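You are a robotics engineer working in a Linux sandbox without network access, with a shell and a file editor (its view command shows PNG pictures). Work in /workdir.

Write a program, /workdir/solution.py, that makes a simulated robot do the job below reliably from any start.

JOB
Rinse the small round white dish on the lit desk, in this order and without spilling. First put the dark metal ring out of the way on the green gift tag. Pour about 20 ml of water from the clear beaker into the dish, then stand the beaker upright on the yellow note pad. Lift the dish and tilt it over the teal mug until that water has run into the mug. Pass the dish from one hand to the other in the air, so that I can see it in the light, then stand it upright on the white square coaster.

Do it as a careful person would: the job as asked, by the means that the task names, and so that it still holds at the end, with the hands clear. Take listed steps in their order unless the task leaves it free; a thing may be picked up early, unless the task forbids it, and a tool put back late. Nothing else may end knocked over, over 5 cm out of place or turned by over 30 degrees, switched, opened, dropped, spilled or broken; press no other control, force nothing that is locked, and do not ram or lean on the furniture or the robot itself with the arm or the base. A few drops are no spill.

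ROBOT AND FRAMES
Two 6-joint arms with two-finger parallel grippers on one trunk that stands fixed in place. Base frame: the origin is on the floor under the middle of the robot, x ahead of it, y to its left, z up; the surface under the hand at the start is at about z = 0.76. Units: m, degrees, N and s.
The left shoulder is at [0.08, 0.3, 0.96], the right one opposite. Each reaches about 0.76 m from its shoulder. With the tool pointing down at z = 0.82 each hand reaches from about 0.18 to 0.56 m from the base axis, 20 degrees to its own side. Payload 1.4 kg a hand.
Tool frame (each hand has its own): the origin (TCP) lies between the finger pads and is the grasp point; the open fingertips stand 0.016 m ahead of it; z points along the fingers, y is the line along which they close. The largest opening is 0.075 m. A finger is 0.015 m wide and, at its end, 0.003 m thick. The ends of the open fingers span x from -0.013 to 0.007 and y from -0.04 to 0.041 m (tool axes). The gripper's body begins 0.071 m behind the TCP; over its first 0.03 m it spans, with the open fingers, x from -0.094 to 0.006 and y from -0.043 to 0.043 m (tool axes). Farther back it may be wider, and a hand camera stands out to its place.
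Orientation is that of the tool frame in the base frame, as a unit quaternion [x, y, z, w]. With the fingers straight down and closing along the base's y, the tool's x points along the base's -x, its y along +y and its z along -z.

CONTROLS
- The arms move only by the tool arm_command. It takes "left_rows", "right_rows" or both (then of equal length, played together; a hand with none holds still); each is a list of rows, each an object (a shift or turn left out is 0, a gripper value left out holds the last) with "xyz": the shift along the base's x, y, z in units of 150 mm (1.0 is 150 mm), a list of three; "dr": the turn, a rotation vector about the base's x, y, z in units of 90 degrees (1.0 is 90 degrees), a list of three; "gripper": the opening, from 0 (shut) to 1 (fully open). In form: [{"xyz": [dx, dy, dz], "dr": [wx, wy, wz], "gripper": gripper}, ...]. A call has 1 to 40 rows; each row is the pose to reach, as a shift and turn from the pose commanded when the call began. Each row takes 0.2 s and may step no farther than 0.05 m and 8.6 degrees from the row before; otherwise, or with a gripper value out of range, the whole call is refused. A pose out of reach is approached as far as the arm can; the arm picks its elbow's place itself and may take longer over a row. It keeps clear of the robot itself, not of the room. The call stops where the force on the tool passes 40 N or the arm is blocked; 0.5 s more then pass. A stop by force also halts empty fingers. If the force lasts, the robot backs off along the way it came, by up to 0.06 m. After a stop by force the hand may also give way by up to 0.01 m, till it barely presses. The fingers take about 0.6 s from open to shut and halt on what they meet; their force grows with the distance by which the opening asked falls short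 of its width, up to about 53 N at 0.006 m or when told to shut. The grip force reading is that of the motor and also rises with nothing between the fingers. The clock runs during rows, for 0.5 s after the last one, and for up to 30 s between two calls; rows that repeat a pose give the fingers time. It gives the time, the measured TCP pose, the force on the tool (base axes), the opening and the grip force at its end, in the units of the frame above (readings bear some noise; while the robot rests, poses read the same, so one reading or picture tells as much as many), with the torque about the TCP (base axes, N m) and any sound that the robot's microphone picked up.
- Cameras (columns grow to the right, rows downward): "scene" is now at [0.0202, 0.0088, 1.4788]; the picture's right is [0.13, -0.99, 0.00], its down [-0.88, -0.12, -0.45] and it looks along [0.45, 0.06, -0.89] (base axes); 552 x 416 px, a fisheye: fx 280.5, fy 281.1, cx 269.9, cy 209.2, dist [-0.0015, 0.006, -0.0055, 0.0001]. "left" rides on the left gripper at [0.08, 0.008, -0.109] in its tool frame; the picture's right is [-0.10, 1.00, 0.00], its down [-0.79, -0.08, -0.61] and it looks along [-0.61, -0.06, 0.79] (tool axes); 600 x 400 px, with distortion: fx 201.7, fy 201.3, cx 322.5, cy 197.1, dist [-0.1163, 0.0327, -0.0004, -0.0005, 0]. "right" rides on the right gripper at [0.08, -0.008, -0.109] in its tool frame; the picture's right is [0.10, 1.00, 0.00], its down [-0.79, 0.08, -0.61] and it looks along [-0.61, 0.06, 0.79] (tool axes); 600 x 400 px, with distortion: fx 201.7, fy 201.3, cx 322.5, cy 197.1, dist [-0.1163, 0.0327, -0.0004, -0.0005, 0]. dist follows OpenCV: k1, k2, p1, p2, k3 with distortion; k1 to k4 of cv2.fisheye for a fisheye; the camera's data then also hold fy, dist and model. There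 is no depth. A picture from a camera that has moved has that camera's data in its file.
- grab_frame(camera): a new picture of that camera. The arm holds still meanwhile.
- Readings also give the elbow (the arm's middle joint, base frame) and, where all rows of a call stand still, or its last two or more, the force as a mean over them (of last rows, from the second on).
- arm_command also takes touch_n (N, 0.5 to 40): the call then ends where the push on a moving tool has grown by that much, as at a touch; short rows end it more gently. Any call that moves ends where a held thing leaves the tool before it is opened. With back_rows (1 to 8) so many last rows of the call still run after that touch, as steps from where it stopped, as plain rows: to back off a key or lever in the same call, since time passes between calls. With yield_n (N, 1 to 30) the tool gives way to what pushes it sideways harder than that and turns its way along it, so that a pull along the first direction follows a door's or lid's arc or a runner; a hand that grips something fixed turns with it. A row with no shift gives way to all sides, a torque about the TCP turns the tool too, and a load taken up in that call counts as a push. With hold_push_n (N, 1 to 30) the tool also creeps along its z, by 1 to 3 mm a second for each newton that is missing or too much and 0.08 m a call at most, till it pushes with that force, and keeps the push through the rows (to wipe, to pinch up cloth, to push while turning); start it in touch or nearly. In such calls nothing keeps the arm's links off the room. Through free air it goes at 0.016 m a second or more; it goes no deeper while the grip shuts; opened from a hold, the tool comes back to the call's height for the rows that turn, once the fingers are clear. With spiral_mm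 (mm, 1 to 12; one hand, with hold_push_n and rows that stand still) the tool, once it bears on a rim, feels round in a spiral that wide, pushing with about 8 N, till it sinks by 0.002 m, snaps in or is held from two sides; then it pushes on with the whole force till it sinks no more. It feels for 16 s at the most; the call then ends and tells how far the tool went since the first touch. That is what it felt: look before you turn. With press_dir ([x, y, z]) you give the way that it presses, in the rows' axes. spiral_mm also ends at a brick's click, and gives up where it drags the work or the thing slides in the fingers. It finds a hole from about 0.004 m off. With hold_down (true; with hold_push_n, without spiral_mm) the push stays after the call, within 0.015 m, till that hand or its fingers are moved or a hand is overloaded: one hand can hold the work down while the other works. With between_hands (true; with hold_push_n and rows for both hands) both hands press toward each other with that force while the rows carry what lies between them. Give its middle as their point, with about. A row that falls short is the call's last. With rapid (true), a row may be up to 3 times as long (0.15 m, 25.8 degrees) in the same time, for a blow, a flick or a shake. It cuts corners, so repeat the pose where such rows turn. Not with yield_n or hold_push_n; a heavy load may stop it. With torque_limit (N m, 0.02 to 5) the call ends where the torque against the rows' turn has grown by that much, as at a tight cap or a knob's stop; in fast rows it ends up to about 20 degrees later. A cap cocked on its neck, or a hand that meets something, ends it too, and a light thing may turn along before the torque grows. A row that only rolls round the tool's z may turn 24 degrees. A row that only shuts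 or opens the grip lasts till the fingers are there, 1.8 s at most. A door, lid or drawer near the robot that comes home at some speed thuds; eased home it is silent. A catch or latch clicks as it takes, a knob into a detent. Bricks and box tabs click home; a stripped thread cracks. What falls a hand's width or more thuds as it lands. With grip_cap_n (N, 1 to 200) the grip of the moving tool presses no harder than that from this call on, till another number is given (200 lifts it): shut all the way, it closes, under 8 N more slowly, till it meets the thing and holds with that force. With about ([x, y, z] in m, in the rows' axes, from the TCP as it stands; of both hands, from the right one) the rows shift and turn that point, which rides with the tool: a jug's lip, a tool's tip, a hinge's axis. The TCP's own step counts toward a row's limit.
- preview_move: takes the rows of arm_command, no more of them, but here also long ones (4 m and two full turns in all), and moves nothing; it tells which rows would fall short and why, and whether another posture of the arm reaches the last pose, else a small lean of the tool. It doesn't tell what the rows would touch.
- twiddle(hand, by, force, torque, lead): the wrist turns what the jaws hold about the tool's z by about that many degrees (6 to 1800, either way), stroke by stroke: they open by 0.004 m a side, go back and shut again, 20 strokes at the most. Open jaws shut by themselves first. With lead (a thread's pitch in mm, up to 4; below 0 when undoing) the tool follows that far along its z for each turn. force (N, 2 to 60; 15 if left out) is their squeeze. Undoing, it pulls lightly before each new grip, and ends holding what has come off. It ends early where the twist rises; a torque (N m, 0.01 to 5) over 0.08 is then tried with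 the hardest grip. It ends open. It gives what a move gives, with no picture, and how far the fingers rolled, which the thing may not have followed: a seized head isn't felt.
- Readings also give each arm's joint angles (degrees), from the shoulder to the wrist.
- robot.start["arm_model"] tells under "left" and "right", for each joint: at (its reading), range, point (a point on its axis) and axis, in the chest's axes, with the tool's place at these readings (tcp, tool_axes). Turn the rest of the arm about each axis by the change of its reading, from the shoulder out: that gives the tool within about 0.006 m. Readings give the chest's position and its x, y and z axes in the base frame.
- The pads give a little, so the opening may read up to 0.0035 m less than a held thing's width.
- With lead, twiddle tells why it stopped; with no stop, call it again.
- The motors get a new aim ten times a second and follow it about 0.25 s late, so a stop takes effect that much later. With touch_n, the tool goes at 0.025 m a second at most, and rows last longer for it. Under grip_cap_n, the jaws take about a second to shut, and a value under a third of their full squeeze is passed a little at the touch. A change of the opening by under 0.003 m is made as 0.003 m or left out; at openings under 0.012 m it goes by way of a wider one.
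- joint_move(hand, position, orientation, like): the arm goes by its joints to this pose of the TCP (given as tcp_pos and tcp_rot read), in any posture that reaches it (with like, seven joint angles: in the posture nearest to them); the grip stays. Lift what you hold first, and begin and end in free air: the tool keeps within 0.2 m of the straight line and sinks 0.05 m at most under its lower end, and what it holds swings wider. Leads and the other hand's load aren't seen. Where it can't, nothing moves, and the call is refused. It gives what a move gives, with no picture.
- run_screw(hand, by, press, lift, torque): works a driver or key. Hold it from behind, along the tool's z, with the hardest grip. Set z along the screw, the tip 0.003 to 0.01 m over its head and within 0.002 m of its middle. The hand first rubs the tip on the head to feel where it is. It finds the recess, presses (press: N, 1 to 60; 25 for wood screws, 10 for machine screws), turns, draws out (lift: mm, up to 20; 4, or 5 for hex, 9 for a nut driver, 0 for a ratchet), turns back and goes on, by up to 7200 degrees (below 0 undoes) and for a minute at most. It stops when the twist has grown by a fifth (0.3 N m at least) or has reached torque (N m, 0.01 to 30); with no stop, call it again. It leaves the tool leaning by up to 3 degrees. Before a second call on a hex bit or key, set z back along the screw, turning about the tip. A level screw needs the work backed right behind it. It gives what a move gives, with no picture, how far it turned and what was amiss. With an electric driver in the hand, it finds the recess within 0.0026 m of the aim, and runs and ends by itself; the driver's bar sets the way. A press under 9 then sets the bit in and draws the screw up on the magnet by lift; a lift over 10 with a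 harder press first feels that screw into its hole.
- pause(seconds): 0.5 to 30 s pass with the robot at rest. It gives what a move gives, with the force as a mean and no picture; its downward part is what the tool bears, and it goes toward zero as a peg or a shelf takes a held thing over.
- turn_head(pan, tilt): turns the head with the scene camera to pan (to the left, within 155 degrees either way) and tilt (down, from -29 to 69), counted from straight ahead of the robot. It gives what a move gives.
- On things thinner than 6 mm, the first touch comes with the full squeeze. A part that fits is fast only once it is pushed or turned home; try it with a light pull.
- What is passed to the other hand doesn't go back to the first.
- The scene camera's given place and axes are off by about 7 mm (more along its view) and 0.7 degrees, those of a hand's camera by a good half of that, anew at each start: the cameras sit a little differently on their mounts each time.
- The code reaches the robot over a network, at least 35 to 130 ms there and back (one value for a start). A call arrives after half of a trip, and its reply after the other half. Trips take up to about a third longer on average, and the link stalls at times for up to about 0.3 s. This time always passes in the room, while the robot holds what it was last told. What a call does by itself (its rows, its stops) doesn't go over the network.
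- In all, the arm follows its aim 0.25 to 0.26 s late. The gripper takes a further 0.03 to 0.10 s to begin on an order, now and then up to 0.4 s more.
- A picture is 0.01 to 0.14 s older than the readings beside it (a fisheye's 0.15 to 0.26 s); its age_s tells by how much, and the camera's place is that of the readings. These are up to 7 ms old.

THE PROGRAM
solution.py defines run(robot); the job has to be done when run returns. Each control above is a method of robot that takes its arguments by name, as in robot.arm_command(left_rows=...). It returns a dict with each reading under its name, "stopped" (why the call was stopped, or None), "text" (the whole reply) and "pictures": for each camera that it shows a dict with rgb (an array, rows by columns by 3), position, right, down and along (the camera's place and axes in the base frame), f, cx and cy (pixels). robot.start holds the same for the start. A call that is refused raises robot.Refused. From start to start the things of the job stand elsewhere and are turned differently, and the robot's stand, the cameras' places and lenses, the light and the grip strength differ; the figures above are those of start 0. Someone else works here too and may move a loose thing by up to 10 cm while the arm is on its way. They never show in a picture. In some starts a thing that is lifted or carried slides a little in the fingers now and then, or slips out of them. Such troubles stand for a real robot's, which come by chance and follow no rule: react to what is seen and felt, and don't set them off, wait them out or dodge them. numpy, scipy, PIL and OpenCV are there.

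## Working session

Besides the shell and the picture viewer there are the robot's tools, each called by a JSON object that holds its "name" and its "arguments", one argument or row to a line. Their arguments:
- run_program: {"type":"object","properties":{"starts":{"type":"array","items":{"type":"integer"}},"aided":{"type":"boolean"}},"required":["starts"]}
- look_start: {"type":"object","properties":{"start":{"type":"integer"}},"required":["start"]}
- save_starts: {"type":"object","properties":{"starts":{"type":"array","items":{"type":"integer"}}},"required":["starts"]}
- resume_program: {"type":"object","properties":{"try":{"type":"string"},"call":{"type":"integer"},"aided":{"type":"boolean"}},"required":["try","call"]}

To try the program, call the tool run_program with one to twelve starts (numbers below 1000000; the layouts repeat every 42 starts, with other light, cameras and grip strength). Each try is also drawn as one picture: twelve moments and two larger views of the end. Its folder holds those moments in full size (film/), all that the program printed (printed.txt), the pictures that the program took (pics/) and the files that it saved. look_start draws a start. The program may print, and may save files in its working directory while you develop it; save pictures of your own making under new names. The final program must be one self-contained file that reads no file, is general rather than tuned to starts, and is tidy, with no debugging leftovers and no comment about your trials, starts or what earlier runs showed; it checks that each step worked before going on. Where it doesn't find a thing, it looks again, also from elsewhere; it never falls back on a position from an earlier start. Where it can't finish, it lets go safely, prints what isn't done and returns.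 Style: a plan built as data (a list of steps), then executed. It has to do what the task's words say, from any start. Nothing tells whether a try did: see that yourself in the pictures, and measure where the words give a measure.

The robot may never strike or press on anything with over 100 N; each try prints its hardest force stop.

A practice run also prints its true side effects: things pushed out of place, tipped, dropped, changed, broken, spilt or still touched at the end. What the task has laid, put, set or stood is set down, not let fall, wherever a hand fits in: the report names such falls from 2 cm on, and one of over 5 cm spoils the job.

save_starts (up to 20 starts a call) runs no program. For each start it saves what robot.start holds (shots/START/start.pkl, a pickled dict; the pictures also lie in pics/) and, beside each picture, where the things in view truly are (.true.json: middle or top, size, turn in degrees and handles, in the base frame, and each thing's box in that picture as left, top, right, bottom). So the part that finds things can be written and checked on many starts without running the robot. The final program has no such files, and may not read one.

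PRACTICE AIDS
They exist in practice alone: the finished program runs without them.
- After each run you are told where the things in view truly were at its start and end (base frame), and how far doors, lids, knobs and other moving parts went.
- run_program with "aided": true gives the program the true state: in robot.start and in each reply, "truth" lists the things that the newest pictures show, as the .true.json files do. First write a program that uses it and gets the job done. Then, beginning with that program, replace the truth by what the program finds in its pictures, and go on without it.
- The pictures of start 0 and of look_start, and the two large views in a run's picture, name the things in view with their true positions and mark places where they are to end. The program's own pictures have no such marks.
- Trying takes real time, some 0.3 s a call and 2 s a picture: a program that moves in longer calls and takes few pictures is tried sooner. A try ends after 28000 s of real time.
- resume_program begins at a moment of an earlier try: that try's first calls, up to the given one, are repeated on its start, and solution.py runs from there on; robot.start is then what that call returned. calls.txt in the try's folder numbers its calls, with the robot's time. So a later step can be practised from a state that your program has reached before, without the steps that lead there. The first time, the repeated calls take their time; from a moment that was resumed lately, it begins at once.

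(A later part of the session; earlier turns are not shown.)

```bash
cd /workdir && ls && wc -l src/*.py && cat build.sh && cat src/p1*.py src/p2*.py
```

```text
__pycache__
build.sh
cal.pkl
cam.py
core.py
dev.py
devlog.py
devrun.py
dv.py
ed.py
fingerba.py
kin.py
lay.py
manh.py
mont.py
offl.py
ov.py
pics
runs
shots
solution.py
src
start0
t1.py
t10.py
t11.py
t12.py
t13.py
t14.py
t15.py
t16.py
t17.py
t18.py
t19.py
t2.py
t3.py
t4.py
t5.py
t6.py
t7.py
t8.py
t9.py
v
vs.pkl
   98 src/p1_geometry.py
  231 src/p2_view.py
  111 src/p3_things.py
  230 src/p4_arm.py
  182 src/p5_find.py
  325 src/p6_hand.py
  107 src/p7_job.py
  251 src/p8_plan.py
  230 src/p9_steps.py
   34 src/pa_run.py
 1799 total
#!/bin/bash
cd /workdir; (echo "from devlog import note, keep, show_off  # DEV"; cat src/p*.py) > core.py
import copy
import itertools

import cv2
import numpy as np
from scipy.ndimage import gaussian_filter1d
from scipy.spatial.transform import Rotation

# ----------------------------------------------------------------------------
# Geometry. Lengths are in m, angles in degrees, poses are 4 x 4 matrices.
# ----------------------------------------------------------------------------

EX, EY, UP = np.eye(3)


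def vec(*values):
    return np.array(values, float)


def unit(v):
    return v / np.maximum(np.linalg.norm(v, axis=-1, keepdims=True), 1e-12)


def turn(rotvec):
    return Rotation.from_rotvec(rotvec, degrees=True).as_matrix()


def rotvec_of(R):
    return Rotation.from_matrix(R).as_rotvec(degrees=True)


def heading_vec(heading):
    return about(UP, heading) @ EX


def heading_of(v):
    return float(np.degrees(np.arctan2(v[1], v[0])))


def angle_between(a, b):
    return float(np.degrees(np.arccos(np.clip(unit(a) @ unit(b), -1, 1))))


def pose(p=(0, 0, 0), R=np.eye(3)):
    """A pose, or rows of poses from rows of places or axes."""
    T = np.zeros(np.broadcast_shapes(np.shape(p)[:-1], np.shape(R)[:-2]) + (4, 4))
    T[..., :3, :3], T[..., :3, 3], T[..., 3, 3] = R, p, 1
    return T


def about(axis, angle):
    return turn(np.multiply.outer(angle, axis))


def inverse(T):
    return np.linalg.inv(T)


def carry(T, points):
    return np.asarray(points, float) @ T[:3, :3].T + T[:3, 3]


def shifted(T, shift):
    return pose(T[..., :3, 3] + shift, T[..., :3, :3])


def turned_about(T, point, rotvec):
    R = turn(rotvec)
    return pose(point + R @ (T[:3, 3] - point), R @ T[:3, :3])


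def tool_axes(heading, pitch, roll=0.0):
    """Fingers along `heading`, `pitch` below level; at roll 0 the camera hangs underneath."""
    return about(UP, heading) @ about(EY, 90 + pitch) @ about(UP, roll)


def between(A, B, share):
    R = turn(share * rotvec_of(B[:3, :3] @ A[:3, :3].T)) @ A[:3, :3]
    return pose(A[:3, 3] + share * (B[:3, 3] - A[:3, 3]), R)


def difference(A, B):
    """Shift and turn that lead from pose A to pose B."""
    return B[:3, 3] - A[:3, 3], rotvec_of(B[:3, :3] @ A[:3, :3].T)


def circle(radius, z, angles):
    angles = np.asarray(angles, float)
    return np.stack([radius * np.cos(angles), radius * np.sin(angles), np.full(angles.shape, z)], -1)


def grid(*axes):
    return np.stack(np.meshgrid(*axes, indexing="ij"), -1).reshape(-1, len(axes))


def span(half, step):
    n = int(round(half / step))
    return np.arange(-n, n + 1) * step


# ----------------------------------------------------------------------------
# Pictures and the fitting of outlines
# ----------------------------------------------------------------------------

SHADES = {  # weights of log red, green and blue that make a thing stand out against wood
    "white": (0.0, 0.0, 1.0),
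    "pale": (-1.0, 0.0, 1.0),
    "yellow": (0.0, 1.2, -0.2),
    "green": (-1.0, 1.0, 0.0),
    "dark": (-1.0, 0.0, 0.0),
}


class View:
    """A picture with its lens and the best known pose of its camera."""

    def __init__(self, picture):
        self.rgb = np.ascontiguousarray(picture["rgb"][:, :, :3])
        self.focal = vec(picture["f"], picture.get("fy", picture["f"]))
        self.middle = vec(picture["cx"], picture["cy"])
        self.dist = np.asarray(picture["dist"], float)
        self.fisheye = picture["model"] == "fisheye"
        axes = np.array([picture["right"], picture["down"], picture["along"]], float).T
        self.pose = pose(picture["position"], Rotation.from_matrix(axes).as_matrix())
        self.log = np.log(self.rgb.astype(np.float32) + 12)
        self.clear = np.zeros(self.rgb.shape[:2], np.uint8)
        self.clear[3:-3, 3:-3] = 1
        self._shades = {}

    @property
    def eye(self):
        return self.pose[:3, 3]

    def lens(self, q):
        """Pixels of points that are given in the camera's axes."""
        d = self.dist
        if self.fisheye:
            r = np.hypot(q[..., 0], q[..., 1]) + 1e-12
            theta = np.arctan2(r, q[..., 2])
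            t = theta ** 2
            xy = q[..., :2] * (theta * (1 + t * (d[0] + t * (d[1] + t * (d[2] + t * d[3])))) / r)[..., None]
        else:
            depth = np.maximum(q[..., 2], 0.25 * np.linalg.norm(q, axis=-1) + 1e-9)
            a, b = q[..., 0] / depth, q[..., 1] / depth
            t = a * a + b * b
            k = 1 + t * (d[0] + t * (d[1] + t * d[4]))
            xy = np.stack([a * k + 2 * d[2] * a * b + d[3] * (t + 2 * a * a),
                           b * k + 2 * d[3] * a * b + d[2] * (t + 2 * b * b)], -1)
        return self.middle + self.focal * xy

    def pixels(self, points):
        return self.lens((np.asarray(points, float) - self.eye) @ self.pose[:3, :3])

    def shade(self, name):
        if name not in self._shades:
            self._shades[name] = cv2.GaussianBlur(self.log @ np.float32(SHADES[name]), (0, 0), 0.6)
        return self._shades[name]

    @staticmethod
    def sample(image, uv):
        flat = np.float32(np.clip(uv, -1e4, 1e4)).reshape(-1, 2)
        padded = np.resize(flat, (-(-len(flat) // 1024), 1024, 2))
        values = cv2.remap(image, padded, None, cv2.INTER_LINEAR, borderMode=cv2.BORDER_REPLICATE)
        return values.reshape((-1,) + image.shape[2:])[:len(flat)].reshape(uv.shape[:-1] + image.shape[2:])

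    def visible(self, uv):
        return self.sample(self.clear, uv) > 0

    def hide(self, points, margin=3):
        """Marks the hull of these points as covered."""
        hull = cv2.convexHull(np.int32(np.clip(self.pixels(points), -2000, 2000)))
        cv2.fillConvexPoly(self.clear, hull, 0)
        cv2.polylines(self.clear, [hull], True, 0, 2 * margin + 1)

    def hide_balls(self, middles, radii):
        for middle, radius in zip(middles, radii):
            if (middle - self.eye) @ self.pose[:3, 2] > radius:
                self.hide(middle + circle(radius, 0, np.arange(8) * np.pi / 4) @ self.pose[:3, :3].T, 1)

    def copy(self):
        other = copy.copy(self)
        other.clear = self.clear.copy()
        return other

    def straight_edges(self):
        """For each straight edge: the normal of its plane of sight (camera axes) and its length."""
        size, f = vec(860, 580), self.focal[0]
        rays = np.c_[(grid(np.arange(size[1]), np.arange(size[0]))[:, ::-1] - size / 2) / f, np.ones(int(size.prod()))]
        uv = self.lens(rays).reshape(int(size[1]), int(size[0]), 2).astype(np.float32)
        grey = np.uint8(255 * np.sqrt(cv2.cvtColor(self.rgb, cv2.COLOR_RGB2GRAY) / 255.0))
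        flat = cv2.remap(grey, uv, None, cv2.INTER_CUBIC, borderMode=cv2.BORDER_REPLICATE)
        found = cv2.createLineSegmentDetector().detect(flat)[0]
        ends = np.zeros((0, 2, 2)) if found is None else found.reshape(-1, 2, 2).astype(float)
        rays = np.concatenate([(ends - size / 2) / f, np.ones((len(ends), 2, 1))], -1)
        normals = np.cross(unit(rays[:, 0]), unit(rays[:, 1]))
        lengths = np.linalg.norm(normals, axis=1) * f
        keep = lengths > 12
        if keep.any():
            keep &= self.visible(self.lens(rays.mean(1)))
        return unit(normals[keep]), lengths[keep]

    def room_turn(self, doubt):
        """The turn that makes the furniture's edges run along the base's axes, and how sure it is."""
        normals, lengths = self.straight_edges()
        if len(lengths) < 8:
            return np.eye(3), np.eye(3) * doubt ** 2
        normals = normals @ self.pose[:3, :3].T
        noise = np.hypot(np.radians(0.25), 0.25 / lengths)
        tries = grid(*[span(min(2.5 * doubt, 10), 2.0)] * 3)
        misses = np.abs(np.einsum("kij,nj->kni", turn(tries), normals)).min(2)
        votes = np.exp(-0.5 * (misses / np.radians(1.2)) ** 2) @ lengths
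        best = None
        for start in tries[np.argsort(-votes)[:8]]:
            R = turn(start)
            for width in (3, 2, 1.5, 1, 1, 1, 1):
                n = normals @ R.T
                axis = np.abs(n).argmin(1)
                miss = n[np.arange(len(n)), axis]
                J = np.radians(np.cross(n, np.eye(3)[axis]))
                weight = 1 / (noise * (1 + (miss / (width * noise)) ** 2)) ** 2
                H = (J.T * weight) @ J + np.eye(3) / doubt ** 2
                R = turn(-np.linalg.solve(H, (J.T * weight) @ miss + rotvec_of(R) / doubt ** 2)) @ R
            support = (lengths / (1 + (miss / noise) ** 2)).sum() - 10 * np.sum((rotvec_of(R) / doubt) ** 2)
            if best is None or support > best[0]:
                best = support, R, np.linalg.inv(H)
        return best[1:]


class Outline:
    """Points on the edges of a thing, with the edges' direction and a point on their inner side."""

    def __init__(self, points, tangents, inner, shade, contrast):
        self.points, self.tangents = np.asarray(points, float), unit(np.asarray(tangents, float))
        self.inner = np.broadcast_to(inner, self.points.shape)
        self.shade, self.contrast = shade, contrast

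    @classmethod
    def polyline(cls, corners, inner, shade, contrast, step=0.004):
        points, tangents = [], []
        for a, b in zip(corners[:-1], corners[1:]):
            n = max(int(round(np.linalg.norm(b - a) / step)), 1)
            points += [a + (b - a) * (i + 0.5) / n for i in range(n)]
            tangents += [b - a] * n
        return cls(points, tangents, inner, shade, contrast)

    @classmethod
    def arc(cls, radius, z, angles, inner, shade, contrast):
        return cls(circle(radius, z, angles), circle(1, 0, np.asarray(angles) + np.pi / 2), inner, shade, contrast)

    def carried(self, T):
        return Outline(carry(T, self.points), self.tangents @ T[:3, :3].T, carry(T, self.inner), self.shade, self.contrast)

    def drawn(self, view, T):
        """Pixels and outward normals with the thing at pose T."""
        uv = view.pixels(carry(T, self.points))
        along = unit(view.pixels(carry(T, self.points + 5e-4 * self.tangents)) - uv)
        normals = np.stack([along[:, 1], -along[:, 0]], -1)
        outward = ((uv - view.pixels(carry(T, self.inner))) * normals).sum(1)
        return uv, normals * np.where(outward < 0, -1, 1)[:, None]


def edge_support(view, outline, uv, normals, width):
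    """From 0 to 1: how clearly the shade falls off outward at these pixels."""
    image = view.shade(outline.shade)
    fall = view.sample(image, uv - width * normals) - view.sample(image, uv + width * normals)
    return np.clip(fall / outline.contrast, -0.3, 1.0), view.visible(uv)


def search_outline(view, outlines, T, shifts, width=2.0):
    """Scores each of the shifts (base axes) of a thing that is near pose T."""
    total, count, whole = 0.0, 0.0, 0
    for outline in outlines:
        normals = outline.drawn(view, T)[1]
        uv = view.pixels(carry(T, outline.points) + shifts[:, None])
        support, seen = edge_support(view, outline, uv, normals, width)
        total, count, whole = total + (support * seen).sum(1), count + seen.sum(1), whole + len(normals)
    return total / (count + 0.2 * (whole - count) + 1)


def edge_offsets(view, outline, uv, normals, reach):
    """How far along each normal the nearest fitting edge lies, and a weight for each."""
    steps = span(reach + 1.5, 0.5)
    along = normals[:, ::-1] * vec(1, -1)
    places = uv[:, None] + steps[None, :, None] * normals[:, None]
    image = view.shade(outline.shade)
    profile = sum(view.sample(image, places + s * along[:, None]) for s in (-1, 0, 1)) / 3
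    fall = profile[:, :-4] - profile[:, 4:]
    steps = steps[2:-2]
    peak = (fall[:, 1:-1] >= fall[:, :-2]) & (fall[:, 1:-1] > fall[:, 2:])
    merit = np.where(peak, np.minimum(fall[:, 1:-1], 2 * outline.contrast), 0) * np.exp(-0.5 * (steps[1:-1] / reach) ** 2)
    k, rows = merit.argmax(1) + 1, np.arange(len(uv))
    before, top, after = fall[rows, k - 1], fall[rows, k], fall[rows, k + 1]
    offset = steps[k] + np.clip(0.25 * (after - before) / np.maximum(2 * top - before - after, 1e-6), -0.5, 0.5)
    weight = np.clip(top / (0.6 * outline.contrast), 0, 1) ** 2 * (merit.max(1) > 0)
    return offset, weight * view.visible(uv + offset[:, None] * normals)


def fit_outline(views, outlines_for, T, doubt, reaches=(4, 3, 2, 1.5, 1.5)):
    """Refines a thing's pose. `doubt` holds the prior's spread in shift and turn (base axes).

    Gives the pose, the share of the visible outline that lies on a fitting edge, and the covariance.
    """
    doubt = np.maximum(np.asarray(doubt, float), 1e-7)
    nudges = np.diag([2e-4] * 3 + [0.2] * 3)
    prior = T

    def moved(by):
        return pose(T[:3, 3] + by[:3], turn(by[3:]) @ T[:3, :3])

    for reach in reaches:
        rows, offsets, weights, seen = [], [], [], 0
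        for view in views:
            for outline in outlines_for(carry(inverse(T), view.eye)):
                uv, normals = outline.drawn(view, T)
                offset, weight = edge_offsets(view, outline, uv, normals, reach)
                rows.append(np.stack([((view.pixels(carry(moved(n), outline.points)) - uv) * normals).sum(1) / n.sum()
                                      for n in nudges], 1))
                offsets.append(offset)
                weights.append(weight)
                seen += view.visible(uv).sum()
        J, offset, weight = np.vstack(rows), np.concatenate(offsets), np.concatenate(weights)
        away, step = np.concatenate(difference(prior, T)), np.zeros(6)
        for _ in range(4):
            w = weight / (1 + ((offset - J @ step) / (0.4 * reach)) ** 2) / 0.8 ** 2
            H = (J.T * w) @ J + np.diag(doubt ** -2)
            step = np.linalg.solve(H, (J.T * w) @ offset - away / doubt ** 2)
        T = moved(step)
    fitting = (weight * (np.abs(offset - J @ step) < 1.0)).sum()
    return T, float(fitting / max(seen, 0.3 * len(offset))), np.linalg.inv(H)
```

```bash
cd /workdir && cat src/p3*.py src/p4*.py
```

```text
# ----------------------------------------------------------------------------
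# The things of the job. A thing's frame lies in the middle of its foot, z up.
# ----------------------------------------------------------------------------

DESK_Z = 0.76
ROUND = {  # foot radius, top radius, height
    "dish": (0.0230, 0.0415, 0.027),
    "ring": (0.0172, 0.0172, 0.018),
    "beaker": (0.0332, 0.0361, 0.110),
    "mug": (0.0385, 0.0392, 0.095),
}
FLAT = {  # width, length, thickness
    "tag": (0.055, 0.100, 0.001),
    "pad": (0.076, 0.076, 0.012),
    "coaster": (0.095, 0.095, 0.004),
}
LOOKS = {  # the shade that shows the thing, and its usual step at the thing's edge
    "dish": ("white", 0.45), "ring": ("dark", 0.5), "beaker": ("pale", 0.15), "mug": ("green", 0.35),
    "tag": ("green", 0.4), "pad": ("yellow", 0.3), "coaster": ("white", 0.45),
}
RING_SEAT = 0.004
GLASS, GLASS_FLOOR = 0.003, 0.0035  # thickness of the beaker's wall and floor
FULL_TURN = np.linspace(0, 2 * np.pi, 48, endpoint=False)


def flat_corners(name):
    width, length, thickness = FLAT[name]
    return np.array([[x * width / 2, y * length / 2, thickness] for x, y in ((1, 1), (-1, 1), (-1, -1), (1, -1))])


def solid_points(name):
    """Points whose hull is the thing."""
    if name in FLAT:
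        return np.vstack([flat_corners(name), flat_corners(name) * vec(1, 1, 0)])
    foot, top, height = ROUND[name]
    return np.vstack([circle(foot, 0, FULL_TURN[::3]), circle(top, height, FULL_TURN[::3])])


def outlines_of(name, eye):
    """The edges of a thing that show from `eye` (in the thing's frame)."""
    look = LOOKS[name]
    if name in FLAT:
        corners = flat_corners(name)
        return [Outline.polyline(corners[[0, 1, 2, 3, 0]], corners.mean(0), *look, step=0.006)]
    foot, top, height = ROUND[name]
    if name == "dish":
        return [Outline.arc(top, height, FULL_TURN, UP * height, *look)]
    facing = np.arctan2(eye[1], eye[0])
    radius_at_eye = foot + (top - foot) * eye[2] / height
    half = np.arccos(np.clip(radius_at_eye / np.hypot(eye[0], eye[1]), -0.98, 0.98))
    sweep = np.linspace(-0.9, 0.9, 15)
    near, far = facing + half * sweep, facing + np.pi + (np.pi - half) * sweep
    middle = UP * height / 2
    edges = [Outline.polyline(np.array([circle(foot, 0, a), circle(top, height, a)]), middle, *look, step=height / 14 if height > 0.05 else 0.005)
             for a in (facing - half, facing + half)]
    edges.append(Outline.arc(foot, 0.004 * (name == "mug"), near if eye[2] > 0 else far, middle, *look))
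    if name == "beaker" and np.linalg.norm(eye) < 0.35:
        edges.append(Outline.arc(foot - GLASS, GLASS_FLOOR, near if eye[2] > 0 else far, middle, "pale", 0.1))
        if eye[2] < 0.8 * height:
            edges.append(Outline.arc(top - GLASS, height, far[2:-2], 0.02 * UP, "white", 0.12))
    if name == "mug":
        edges.append(Outline.arc(top, height, far if eye[2] > height else near, middle, "pale", 0.4))
    else:
        edges.append(Outline.arc(top, height, far if eye[2] > height else near, middle, *look))
    return edges


# ----------------------------------------------------------------------------
# The hands as their own cameras see them (tool axes; the right hand mirrors the left)
# ----------------------------------------------------------------------------

HANDS = ("left", "right")
MIRROR = {"left": 1, "right": -1}
WIDEST = 0.075
FINGER_Z = vec(0.014, 0.003, -0.009, -0.022, -0.037, -0.050, -0.058)
FINGERS = {  # side: thickness at FINGER_Z, x of the back at the root, set-off of the inner edge at both ends
    1: (vec(0.0025, 0.0044, 0.0060, 0.0106, 0.0166, 0.0212, 0.0212), 0.0072, vec(0.0001, 0.0018)),
    -1: (vec(0.0032, 0.0056, 0.0082, 0.0144, 0.0215, 0.0278, 0.0282), 0.0020, vec(0.0007, 0.0023)),
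}


def finger_edges(hand, gap):
    """For each finger its side, its outer edge and its inner edge."""
    for side, (thickness, root_x, set_off) in FINGERS.items():
        side *= MIRROR[hand]
        outer = np.c_[np.interp(FINGER_Z, (-0.058, 0.016), (root_x, 0.0052)), side * (gap / 2 + thickness), FINGER_Z]
        inner = np.c_[(-0.011, -0.048), side * (gap / 2 + set_off), (0.014, -0.03)]
        yield side, outer, inner


def finger_outlines(hand, gap):
    outlines = []
    for side, outer, inner in finger_edges(hand, gap):
        face = side * gap / 2
        outlines += [Outline.polyline(outer, vec(-0.01, face, -0.04), "dark", 0.3, step=0.003),
                     Outline.polyline(inner, vec(0, face + side * 0.01, -0.03), "dark", 0.3, step=0.003),
                     Outline([[0.0052, face + side * 0.0012, 0.016]] * 4, [EY] * 4, EY * face, "dark", 0.3)]
    return outlines


def hide_hand(view, T, hand, gap, fingers=True, margin=3):
    """Covers the gripper, whose tool frame is at T, in a view."""
    for side, outer, inner in finger_edges(hand, gap) if fingers else ():
        root = [[x, side * (gap / 2 + t), -0.066] for x in (0.004, -0.085) for t in (0, 0.027)]
        view.hide(carry(T, np.vstack([outer[:3], inner, [[0.005, side * gap / 2, 0.016]]])), margin)
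        view.hide(carry(T, np.vstack([outer[2:], inner[1:], root])), margin)
    view.hide(carry(T, grid((0.003, -0.09), (-0.048, 0.048), (-0.066, -0.095))), margin)
    view.hide(carry(T, grid((0.007, -0.01), MIRROR[hand] * (gap / 2 + vec(-0.039, 0.02)), (-0.063, -0.07))), margin)
    view.hide(carry(T, grid((-0.015, -0.07), (-0.03, 0.03), (-0.095, -0.15))), margin)


# ----------------------------------------------------------------------------
# The arms and what they must keep clear of
# ----------------------------------------------------------------------------

UPPER_ARM, FOREARM, WRIST_LINK, FOREARM_BEND, STRETCHED = 0.264, 0.2522, 0.074, 13.76, 0.514
WRIST_IN_TOOL = vec(-0.044, 0, -0.1663)
JOINT_LOW, JOINT_HIGH = vec(-80, -60, 22, -88, 2, -118), vec(100, 118, 175, 88, 178, 118)

PLATE = (vec(-0.15, -0.43, 0.85), vec(0.137, 0.43, 0.895))
FURNITURE = {  # boxes, from the front right corner of the desk
    "desk": ((-0.008, 0.0, 0.0), (0.55, 1.7, DESK_Z)),
    "knobs": ((-0.04, 0.0, 0.0), (0.0, 1.7, 0.70)),
    "side wall": ((0.205, 0.003, DESK_Z), (0.55, 0.035, 1.3)),
    "switch": ((0.225, 0.03, 0.85), (0.26, 0.05, 0.885)),
    "back wall": ((0.51, -1.0, 0.0), (0.7, 1.7, 2.0)),
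    "hutch": ((0.205, 0.0, 1.21), (0.55, 1.7, 2.0)),
    "printer": ((0.255, 0.392, DESK_Z), (0.49, 0.725, 0.912)),
    "tray": ((0.047, 0.445, DESK_Z), (0.26, 0.678, 0.787)),
    "sheet": ((0.16, 0.49, 0.8), (0.26, 0.625, 0.87)),
    "screen": ((0.1, 0.85, DESK_Z), (0.55, 1.7, 1.21)),
    "side table": ((-0.3, -1.2, 0.0), (0.55, -0.1, 0.765)),
    "office things": ((0.0, -1.2, DESK_Z), (0.55, -0.28, 0.86)),
    "files": ((-0.3, -1.2, DESK_Z), (0.55, -0.55, 1.05)),
}


def shoulder(hand):
    return vec(0.06, 0.3 * MIRROR[hand], 0.96)


def arm_frames(hand, q):
    """Tool poses, and points and axes of the six joints, for rows of joint angles."""
    q, side = np.atleast_2d(q), -MIRROR[hand]
    yaw = about(UP, side * q[:, 0])

    def pitched(angle):
        return yaw @ about(EY, angle)

    link = pitched(q[:, 1] + q[:, 2] + q[:, 3])
    R = link @ about(EX, side * (q[:, 4] - 90)) @ about(UP, side * q[:, 5])
    upper = shoulder(hand) + 0.02 * yaw[:, :, 0]
    elbow = upper + UPPER_ARM * pitched(q[:, 1])[:, :, 2]
    lower = elbow + FOREARM * pitched(q[:, 1] + q[:, 2] - FOREARM_BEND)[:, :, 2]
    wrist = lower + WRIST_LINK * link[:, :, 2]
    points = np.stack([upper - 0.02 * yaw[:, :, 0], upper, elbow, lower, wrist, wrist], 1)
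    axes = np.stack([side * yaw[:, :, 2]] + [yaw[:, :, 1]] * 3 + [side * link[:, :, 0], side * R[:, :, 2]], 1)
    return pose(wrist - R @ WRIST_IN_TOOL, R), points, axes


def joints_for(hand, poses):
    """Joint angles for tool poses, and the degrees or mm left to the nearest limit (below 0: out of reach)."""
    poses, side = np.asarray(poses).reshape(-1, 4, 4), -MIRROR[hand]
    R = poses[:, :3, :3]
    wrist = poses[:, :3, 3] + R @ WRIST_IN_TOOL - shoulder(hand)
    yaw = np.degrees(np.arctan2(wrist[:, 1], wrist[:, 0]))
    M = about(UP, -yaw) @ R
    swing = -np.degrees(np.arcsin(np.clip(M[:, 1, 2], -1, 1)))
    pitch = np.arctan2(M[:, 0, 2], M[:, 2, 2]) % (2 * np.pi)
    roll = np.degrees(np.arctan2(M[:, 1, 0], M[:, 1, 1]))
    out = np.hypot(wrist[:, 0], wrist[:, 1]) - 0.02 - WRIST_LINK * np.sin(pitch)
    high = wrist[:, 2] - WRIST_LINK * np.cos(pitch)
    cosine = (out ** 2 + high ** 2 - UPPER_ARM ** 2 - FOREARM ** 2) / (2 * UPPER_ARM * FOREARM)
    bend = np.arccos(np.clip(cosine, -1, 1))
    lift = np.degrees(np.arctan2(out, high) - np.arctan2(FOREARM * np.sin(bend), UPPER_ARM + FOREARM * np.cos(bend)))
    elbow = np.degrees(bend) + FOREARM_BEND
    q = np.c_[side * yaw, lift, elbow, np.degrees(pitch) - lift - elbow, 90 + side * swing, side * roll]
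    slack = np.minimum(q - JOINT_LOW, JOINT_HIGH - q).min(1)
    return q, np.minimum(slack, 1000 * (STRETCHED - np.hypot(out, high)))


def hand_balls(hand, gap):
    """Balls (x, y, z, radius; tool axes) that fill the hand. The fingers' come first."""
    finger = [(0.001, 0.002, 0.012, 0.005), (-0.009, 0.002, 0.011, 0.005), (0.0, 0.004, -0.008, 0.006),
              (-0.024, 0.004, -0.007, 0.006), (-0.004, 0.009, -0.033, 0.011), (-0.024, 0.009, -0.033, 0.011),
              (-0.044, 0.008, -0.033, 0.009), (-0.008, 0.014, -0.056, 0.015), (-0.04, 0.014, -0.056, 0.015),
              (-0.072, 0.012, -0.056, 0.013)]
    balls = [(x, side * (gap / 2 + y), z, r) for x, y, z, r in finger for side in (1, -1)]
    balls += [(x, y, -0.086, 0.018) for x in (-0.01, -0.044, -0.078) for y in (-0.031, 0, 0.031)]
    balls += [(-0.044, 0, -0.115, 0.035), (-0.044, 0, -0.145, 0.035)]
    balls += [(x, 0, -0.133, 0.013) for x in (0.005, 0.035, 0.06)] + [(0.087, 0.008 * MIRROR[hand], -0.118, 0.021)]
    return np.array(balls)


FINGER_BALLS, TIP_BALLS = 20, 8


def load_balls(name, in_tool):
    foot, top, height = ROUND[name]
    rings = [circle(foot + (top - foot) * s - 0.002, 0.002 + s * (height - 0.004), FULL_TURN[::4])
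             for s in np.linspace(0, 1, 2 + int(height / 0.035))]
    points = carry(in_tool, np.vstack(rings))
    return np.c_[points, np.full(len(points), 0.003)]


def arm_balls(hand, q, in_tool):
    """Middles (rows, balls, 3) and radii of the balls that fill an arm, starting with `in_tool`."""
    T, points, axes = arm_frames(hand, q)
    upper, elbow, lower, wrist = (points[:, i] for i in (1, 2, 3, 4))
    links = [(wrist, 0.038), (wrist + MIRROR[hand] * 0.04 * axes[:, 4], 0.036), (lower, 0.045), (elbow, 0.062)]
    links += [(elbow + (lower - elbow) * s, 0.045) for s in (0.3, 0.55, 0.78)]
    links += [(upper + (elbow - upper) * s, 0.042) for s in (0.5, 0.75)]
    middles = np.einsum("kij,nj->kni", T[:, :3, :3], in_tool[:, :3]) + T[:, None, :3, 3]
    return (np.concatenate([middles, np.stack([m for m, _ in links], 1)], 1),
            np.r_[in_tool[:, 3], [r for _, r in links]])


def box_distance(points, low, high):
    beyond = np.maximum(low - points, points - high)
    return np.linalg.norm(np.maximum(beyond, 0), axis=-1) + np.minimum(beyond.max(-1), 0)


def can_distance(points, foot, radius, height):
    local = points - foot
    beyond = np.stack([np.hypot(local[..., 0], local[..., 1]) - radius, np.abs(local[..., 2] - height / 2) - height / 2], -1)
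    return np.linalg.norm(np.maximum(beyond, 0), axis=-1) + np.minimum(beyond.max(-1), 0)


class Room:
    """Where the furniture and the things stand, and where each arm is."""

    def __init__(self):
        self.corner = None
        self.things = {}
        self.handle = None
        self.arms = {}

    def place(self, name):
        return self.things[name][:3, 3].copy()

    def supposing(self, **changes):
        """A copy without the arms and with some things elsewhere (None: lifted off the desk)."""
        other = Room()
        other.corner, other.handle = self.corner, self.handle
        other.things = {name: T for name, T in {**self.things, **changes}.items() if T is not None}
        return other

    def clearance(self, hand, q, gap, load=None, target=(), low=False, partner=False):
        """Least distance from the arm and its load to anything else, for rows of joint angles.

        Fingers and load may touch the `target` things; with `low`, fingertips and load may come
        near the desk top; with `partner`, near the other hand.
        """
        balls = hand_balls(hand, gap)
        index = np.arange(len(balls))
        working, lowest = index < FINGER_BALLS, index < TIP_BALLS
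        if load is not None:
            carried = load_balls(*load)
            balls = np.vstack([balls, carried])
            working, lowest = (np.r_[flags, np.ones(len(carried), bool)] for flags in (working, lowest))
        middles, radii = arm_balls(hand, q, balls)
        working, lowest = (np.r_[flags, np.zeros(len(radii) - len(flags), bool)] for flags in (working, lowest))
        distance = box_distance(middles, *PLATE)
        for name, (near, far) in FURNITURE.items():
            d = box_distance(middles, self.corner + near, self.corner + far)
            distance = np.minimum(distance, d + (lowest * 0.03 if low and name == "desk" else 0))
        for name, T in self.things.items():
            if name in ROUND:
                d = can_distance(middles, T[:3, 3], *ROUND[name][1:])
            elif name == "pad":
                d = box_distance(carry(inverse(T), middles), flat_corners(name)[2] * vec(1, 1, 0), flat_corners(name)[0])
            else:
                continue
            if name == "mug":
                d = np.minimum(d, self.handle_distance(middles))
            distance = np.minimum(distance, np.where(working & (name in target), 1.0, d))
        for other, (other_middles, other_radii) in self.arms.items():
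            if other != hand:
                squares = (middles ** 2).sum(-1)[..., None] + (other_middles ** 2).sum(-1) - 2 * middles @ other_middles.T
                d = (np.sqrt(np.maximum(squares, 0)) - other_radii).min(-1)
                distance = np.minimum(distance, d + (0.005 if partner else -0.01))
        return (distance - radii).min(1)

    def handle_distance(self, points):
        foot = self.place("mug") + 0.02 * UP
        if self.handle is None:
            return can_distance(points, foot, 0.078, 0.068)
        return np.minimum(*[can_distance(points, foot + r * heading_vec(self.handle), 0.014, 0.068) for r in (0.048, 0.066)])


def leg_poses(hand, A, B, level):
    """Poses from A to B: on a straight line if `level`, else as the joints turn evenly."""
    shift, rotation = difference(A, B)
    if level:
        n = int(max(np.linalg.norm(shift) / 0.012, np.linalg.norm(rotation) / 4)) + 1
        shares = np.arange(1, n + 1) / n
        return pose(A[:3, 3] + np.outer(shares, shift), about(rotation, shares) @ A[:3, :3])
    qa, qb = joints_for(hand, [A, B])[0]
    n = int(max(np.linalg.norm(shift) / 0.012, np.abs(qb - qa).max() / 3)) + 1
    return arm_frames(hand, qa + np.outer(np.arange(1, n + 1) / n, qb - qa))[0]


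def find_path(room, hand, start, goal, gap, load=None, level=False, wanted=0.03, **near):
    """The best of several ways from start to goal, and the least room that it leaves."""
    rng = np.random.default_rng(0)
    at_ends = room.clearance(hand, joints_for(hand, [start, goal])[0], gap, load, **near)

    def judged(stops):
        stops = [start] + stops + [goal]
        if len(stops) > 2 and joints_for(hand, stops[1:-1])[1].min() < 3:
            return None
        path = np.concatenate([leg_poses(hand, a, b, level) for a, b in zip(stops, stops[1:])])
        q, slack = joints_for(hand, path)
        if slack.min() < min(0.0, joints_for(hand, [start, goal])[1].min()) - 1 or np.abs(np.diff(q, axis=0)).max(initial=0) > 25:
            return None
        steps = np.linalg.norm(np.diff(np.vstack([start[None, :3, 3], path[:, :3, 3]]), axis=0), axis=1)
        gone = np.cumsum(steps)
        needed = np.minimum(wanted, np.minimum(at_ends[0] + 0.25 * gone, at_ends[1] + 0.25 * (gone[-1] - gone)))
        free = room.clearance(hand, q, gap, load, **near)
        lack = max((needed - free).max() - 0.002, 0)
        return 40 * lack + gone[-1] + 0.002 * len(path), lack, path, free.min()

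    def drawn_in(T, back, rise):
        inward = unit((shoulder(hand) - T[:3, 3]) * vec(1, 1, 0))
        return shifted(T, back * inward + rise * UP)

    ways = [[]]
    for back, rise in itertools.product((0.0, 0.05, 0.11), (0.04, 0.08, 0.13)):
        a, b = drawn_in(start, back, rise), drawn_in(goal, back, rise)
        ways += [[a], [b], [a, b], [drawn_in(between(start, goal, 0.5), back, rise)]]
    best = judged([])
    for attempt in range(5):
        if best is not None and best[1] == 0:
            break
        found = [f for f in map(judged, ways) if f is not None] + ([best] if best else [])
        best = min(found, key=lambda f: f[0], default=None)
        ways = [[shifted(drawn_in(T, rng.uniform(0, 0.2), rng.uniform(0, 0.2)), rng.normal(0, 0.03, 3))
                 for T in ([start, goal] if i % 3 else [start, between(start, goal, 0.5), goal])] for i in range(40)]
    return (None, -1.0) if best is None else best[2:]
```

```bash
cd /workdir && cat src/p5*.py; cat src/p7*.py
```

```text
# ----------------------------------------------------------------------------
# Finding things in pictures
# ----------------------------------------------------------------------------

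TINTS = {  # ranges of log(green / red) and log(blue / green)
    "tag": ((0.2, 1.2), (-1.2, -0.33)), "mug": ((0.15, 1.5), (-0.3, 0.3)), "pad": ((-0.24, 0.1), (-2.0, -0.36)),
    "coaster": ((-0.24, 0.1), (-0.38, 0.1)), "dish": ((-0.26, 0.1), (-0.36, 0.1)), "beaker": ((-0.3, 0.1), (-0.3, 0.15)),
}
WORK_AREA = (vec(0.0, 0.0), vec(0.45, 0.44))  # on the desk, from its front right corner
DESK_EDGES = (  # corners, a point on the brighter side and the step in shade, from the same corner
    (((-0.0075, 0.6), (-0.0075, -0.001)), (0.2, 0.3), 0.2),
    (((-0.0075, -0.001), (0.19, -0.001)), (0.2, 0.3), 0.4),
    (((0.0485, 0.67), (0.0485, 0.4465), (0.2565, 0.4465)), (0.15, 0.55), 0.45),
    (((0.2565, 0.44), (0.2565, 0.394), (0.48, 0.394)), (0.35, 0.5), 0.5),
)
SEEN_WELL = 0.42


def face_points(name, eye):
    """Points of a thing that show its colour from `eye` (in the thing's frame), however it is turned."""
    if name in FLAT:
        width, _, thickness = FLAT[name]
        return np.vstack([circle(r * width, thickness, FULL_TURN[::4]) for r in (0.25, 0.42)])
    if name == "dish":
        return circle(0.034, 0.02, FULL_TURN[::2])
    foot, _, height = ROUND[name]
    facing = np.arctan2(eye[1], eye[0]) + np.linspace(-0.9, 0.9, 6)
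    return np.vstack([circle(foot, s * height, facing) for s in (0.15, 0.35, 0.55, 0.75)])


def tint_share(view, name, points):
    """For rows of points, the share of the visible ones that has the thing's colour."""
    uv = view.pixels(points)
    seen = view.visible(uv)
    ratios = np.diff(view.sample(view.log, uv), axis=-1)
    low, high = np.array(TINTS[name]).T
    fits = ((ratios > low) & (ratios < high)).all(-1)
    return (fits * seen).sum(-1) / np.maximum(seen.sum(-1), 0.3 * seen.shape[-1])


def find_thing(view, name, T, shifts, turns=(0,), doubt=(0.01, 0.01, 0, 0, 0, 0)):
    """Looks for a thing at these shifts and turns from pose T. Gives its pose, a score and the covariance."""
    tint = np.ones(len(shifts))
    if name in TINTS:
        faces = carry(T, face_points(name, carry(inverse(T), view.eye)))
        tint = np.minimum(tint_share(view, name, faces + shifts[:, None]) / 0.8, 1)
    likely = np.argsort(-tint)[:1500] if name in TINTS else np.arange(len(shifts))
    likely = likely[tint[likely] > 0.3]
    if not len(likely):
        return T, 0.0, None
    tries = []
    for angle in turns:
        turned = turned_about(T, T[:3, 3], angle * UP)
        scores = search_outline(view, outlines_of(name, carry(inverse(turned), view.eye)), turned, shifts[likely]) * tint[likely]
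        tries.append((scores.max(), shifted(turned, shifts[likely[scores.argmax()]]), tint[likely[scores.argmax()]]))
    _, best, best_tint = max(tries, key=lambda t: t[0])
    found, fit, covariance = fit_outline([view], lambda eye: outlines_of(name, eye), best, doubt, (3, 2, 1.5, 1.5))
    return found, fit * best_tint, covariance


def find_on_desk(view, name, corner, z=DESK_Z):
    """Searches the whole work area."""
    near, far = WORK_AREA
    shifts = grid(*[span(half, 0.004) for half in (far - near) / 2], [0])
    T = pose([*(corner[:2] + (near + far) / 2), z])
    if name not in FLAT:
        return find_thing(view, name, T, shifts)
    turns = np.arange(0, 180 if name == "tag" else 90, 7.5)
    return find_thing(view, name, T, shifts, turns, (0.01, 0.01, 0, 0, 0, 8))


def find_handle(view, mug):
    """The heading of the mug's handle; where none shows, it is behind the mug."""
    view = view.copy()
    view.hide(carry(mug, solid_points("mug")), 1)
    bow = np.array([(0.056, 0, 0.082), (0.066, 0, 0.076), (0.071, 0, 0.066), (0.072, 0, 0.055), (0.069, 0, 0.044), (0.06, 0, 0.033)])
    headings = np.arange(0, 360, 4)
    uv = view.pixels(mug[:3, 3] + np.einsum("kij,nj->kni", about(UP, headings), bow))
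    teal, seen = view.sample(view.shade("green"), uv), view.visible(uv)
    scores = (np.clip((teal + 0.05) / 0.2, -1, 1) * seen).sum(1)
    scores = sum(np.roll(scores, k) for k in (-1, 0, 1)) / 3
    return float(headings[scores.argmax()]) if scores.max() > 0.5 else heading_of(mug[:3, 3] - view.eye)


def find_desk(view):
    """The shift of the furniture (to the desk's front right corner, on the floor), and a score."""
    outlines = [Outline.polyline(np.c_[corners, np.full(len(corners), DESK_Z)], vec(*inner, DESK_Z), "white", contrast, 0.01)
                for corners, inner, contrast in DESK_EDGES]
    guess = pose(vec(0.4, -0.25, 0))
    shifts = grid(span(0.2, 0.006), span(0.25, 0.006), [0])
    guess = shifted(guess, shifts[search_outline(view, outlines, guess, shifts, 2.5).argmax()])
    shifts = grid(span(0.024, 0.003), span(0.018, 0.003), span(0.03, 0.006))
    guess = shifted(guess, shifts[search_outline(view, outlines, guess, shifts, 1.5).argmax()])
    found, fit, _ = fit_outline([view], lambda eye: outlines, guess, (0.01, 0.01, 0.01, 0, 0, 0), (3, 2, 1.5))
    return found[:3, 3], fit


def unhidden(view, room, name, place=None):
    """The view with all that is covered which may stand between the camera and this thing."""
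    view = view.copy()
    for other, T in room.things.items():
        away = T[:3, 3] - view.eye
        if other == name or other not in ROUND or away @ view.pose[:3, 2] < 0.03 or (name, other) == ("dish", "ring"):
            continue
        if (name, other) == ("ring", "dish"):
            foot, top, height = ROUND["dish"]
            near = np.arctan2(-away[1], -away[0]) + np.linspace(-0.55, 0.55, 5)
            if -away[2] < 1.2 * np.hypot(*away[:2]):
                view.hide(carry(pose(T[:3, 3]), np.vstack([circle(top, height, near), circle(top, 0, near)])), 1)
        elif place is None or name in FLAT or np.hypot(*away[:2]) < np.hypot(*(place - view.eye)[:2]):
            view.hide(carry(T, solid_points(other)), 1)
    return view


def find_in_hand(view, name, in_tool):
    """Finds a held thing, which may have slid or swung between the pads. The view is posed in tool axes.

    Gives its pose in the tool and a score. The known pose stays unless another fits clearly better.
    """
    def outlines(eye):
        return [o.carried(in_tool) for o in outlines_of(name, carry(inverse(in_tool), eye))]

    shifts, swings = grid(span(0.014, 0.002), [0], span(0.014, 0.002)), span(24, 3)
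    scores = np.array([search_outline(view, outlines(view.eye), pose(R=about(EY, s)), shifts, 1.5) for s in swings])
    scores -= 0.004 * np.abs(swings)[:, None] + 6 * np.linalg.norm(shifts, axis=1)
    i, k = np.unravel_index(scores.argmax(), scores.shape)
    best = in_tool, fit_outline([view], outlines, pose(), np.zeros(6), (2,))[1]
    for start in (pose(), pose(shifts[k], about(EY, swings[i]))):
        moved, score, _ = fit_outline([view], outlines, start, (0.003, 0.001, 0.003, 1, 3, 1), (4, 3, 2, 1.5, 1.5))
        if score > max(best[1] + 0.08, 0.55):
            best = moved @ in_tool, score
    return best


# ----------------------------------------------------------------------------
# Water
# ----------------------------------------------------------------------------

LEVELS = np.arange(0.02, 0.095, 0.00025)
POOL_RADII = np.arange(0.0225, 0.036, 0.00025)


def bore(z):
    """The beaker's inner radius at height z."""
    foot, top, height = ROUND["beaker"]
    return foot - GLASS + (top - foot) * z / height


def waterline(view, beaker):
    """For each of LEVELS: how clearly a level line shows there on the near wall of the beaker."""
    eye, up = carry(inverse(beaker), view.eye), beaker[2, :3]
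    line = circle(1, 0, np.arctan2(eye[1], eye[0]) + np.linspace(-0.9, 0.9, 48))
    line[:, 2] = -(line @ up) / up[2]
    levels = LEVELS[:, None, None]
    wall = view.sample(view.log, view.pixels(carry(beaker, bore(levels) * line + levels * UP)))
    steps = np.gradient(wall.reshape(len(LEVELS), 8, 6, 3).mean(2), axis=0)
    strength = gaussian_filter1d(np.linalg.norm(steps, axis=-1), 2.5, axis=0)
    return np.log(1 + strength / 0.008).mean(1)


def level_of(waterlines):
    """The level that the pictures agree on, and how far it stands out from any other."""
    score = np.mean(waterlines, 0)
    away = np.abs(LEVELS - LEVELS[score.argmax()])
    weights = np.maximum(score - 0.5 * (score.max() + np.median(score)), 0) * (away < 0.002)
    return float(weights @ LEVELS / weights.sum()), float(score.max() - score[away > 0.003].max())


def millilitres(level):
    return 1e6 * np.pi * bore((level + GLASS_FLOOR) / 2) ** 2 * (level - GLASS_FLOOR)


def brim_tilt(water):
    """The tilt at which so many ml reach the beaker's lip."""
    height = ROUND["beaker"][2]
    z, dz = np.linspace(GLASS_FLOOR, height, 400, retstep=True)
    tilts = np.arange(85, 10, -0.5)
    shore = np.clip((bore(height) - np.outer(1 / np.tan(np.radians(tilts)), height - z)) / bore(z), -1, 1)
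    wet = bore(z) ** 2 * (np.arccos(shore) - shore * np.sqrt(1 - shore ** 2))
    return float(np.interp(water, 1e6 * dz * wet.sum(1), tilts))


# ----------------------------------------------------------------------------
# The robot and what it knows of the desk
# ----------------------------------------------------------------------------

HEAD_AIMS = ((0, 55), (12, 50), (-12, 60))


def parked(name):
    return pose(vec(0.27, 0.36 * MIRROR[name], 0.97), tool_axes(0, 55))


class Job:
    def __init__(self, robot):
        self.robot, self.readings = robot, robot.start
        self.belief, self.room = Belief(), Room()
        self.left, self.right = self.hands = [Hand(self, name) for name in HANDS]
        self.head = None
        self.done = {}

    def call(self, control, **arguments):
        self.readings = getattr(self.robot, control)(**arguments)
        return self.readings

    def picture(self, camera):
        return View(self.robot.grab_frame(camera=camera)["pictures"][camera])

    def other(self, hand):
        return self.right if hand is self.left else self.left

    def holder(self, name):
        return next((hand for hand in self.hands if hand.load and hand.load[0] == name), None)

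    def room_now(self):
        for name, T in self.room.things.items():
            T[:2, 3] = self.belief.mean[self.belief.part[name]]
        self.room.arms = {hand.name: hand.balls() for hand in self.hands}
        return self.room

    def place(self, name):
        return self.room_now().place(name)

    def put(self, name, T, spread):
        self.room.things[name] = T.copy()
        self.belief.put(name, T[:3, 3], spread)

    def aim_head(self, aim):
        """Turns the head, and sets its camera right by the furniture."""
        self.call("turn_head", pan=aim[0], tilt=aim[1])
        self.call("pause", seconds=0.5)
        self.head = pose(), np.zeros(3)
        view = self.overview()
        R, _ = view.room_turn(1.0)
        view.pose[:3, :3] = R @ view.pose[:3, :3]
        corner, fit = find_desk(view)
        note("desk", corner, "fit %.2f" % fit, rotvec_of(R))  # DEV
        if fit < 0.4:
            return None
        if self.room.corner is None:
            self.room.corner = corner * vec(1, 1, 0)
        self.head = pose(R=R), self.room.corner - corner
        view.pose[:3, 3] += self.head[1]
        return view

    def overview(self):
        view = self.picture("scene")
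        view.pose = pose(view.eye + self.head[1], self.head[0][:3, :3] @ view.pose[:3, :3])
        for hand in self.hands:
            view.hide_balls(*hand.balls())
        return view

    def survey(self, view=None):
        """Checks all loose things from the head. Gives the names of those that moved and of those not seen."""
        view, room, moved, unseen = view or self.overview(), self.room_now(), [], []
        for name in THINGS:
            if self.holder(name):
                continue
            known = room.things.get(name)
            found, score = known, 0.0
            if known is not None:
                part = unhidden(view, room, name, known[:3, 3])
                found, score, _ = find_thing(part, name, known, grid(span(0.012, 0.002), span(0.012, 0.002), [0]))
                if score < SEEN_WELL and part.visible(part.pixels(carry(known, solid_points(name)))).mean() < 0.6:
                    unseen.append(name)
                    continue
            if score < SEEN_WELL:
                found, score = self.search(view, name)
            note("survey", name, "score %.2f" % score, found[:3, 3], "" if known is None else ((found - known)[:2, 3] * 1000).round())  # DEV
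            if score < SEEN_WELL:
                unseen.append(name)
            elif known is None or np.linalg.norm((found - known)[:2, 3]) > 0.01:
                self.put(name, found, 0.0025)
                moved.append(name)
                if name == "mug":
                    room.handle = find_handle(view, found)
        keep("scene", view, list(room.things.items()))  # DEV
        return moved, unseen

    def search(self, view, name):
        room = self.room
        if name == "ring" and "dish" in room.things:
            in_dish = pose(room.place("dish") + RING_SEAT * UP)
            found, score, _ = find_thing(view, name, in_dish, grid(span(0.008, 0.002), span(0.008, 0.002), [0]))
            if score > SEEN_WELL:
                return found, score
        return find_on_desk(unhidden(view, room, name), name, room.corner)[:2]
```

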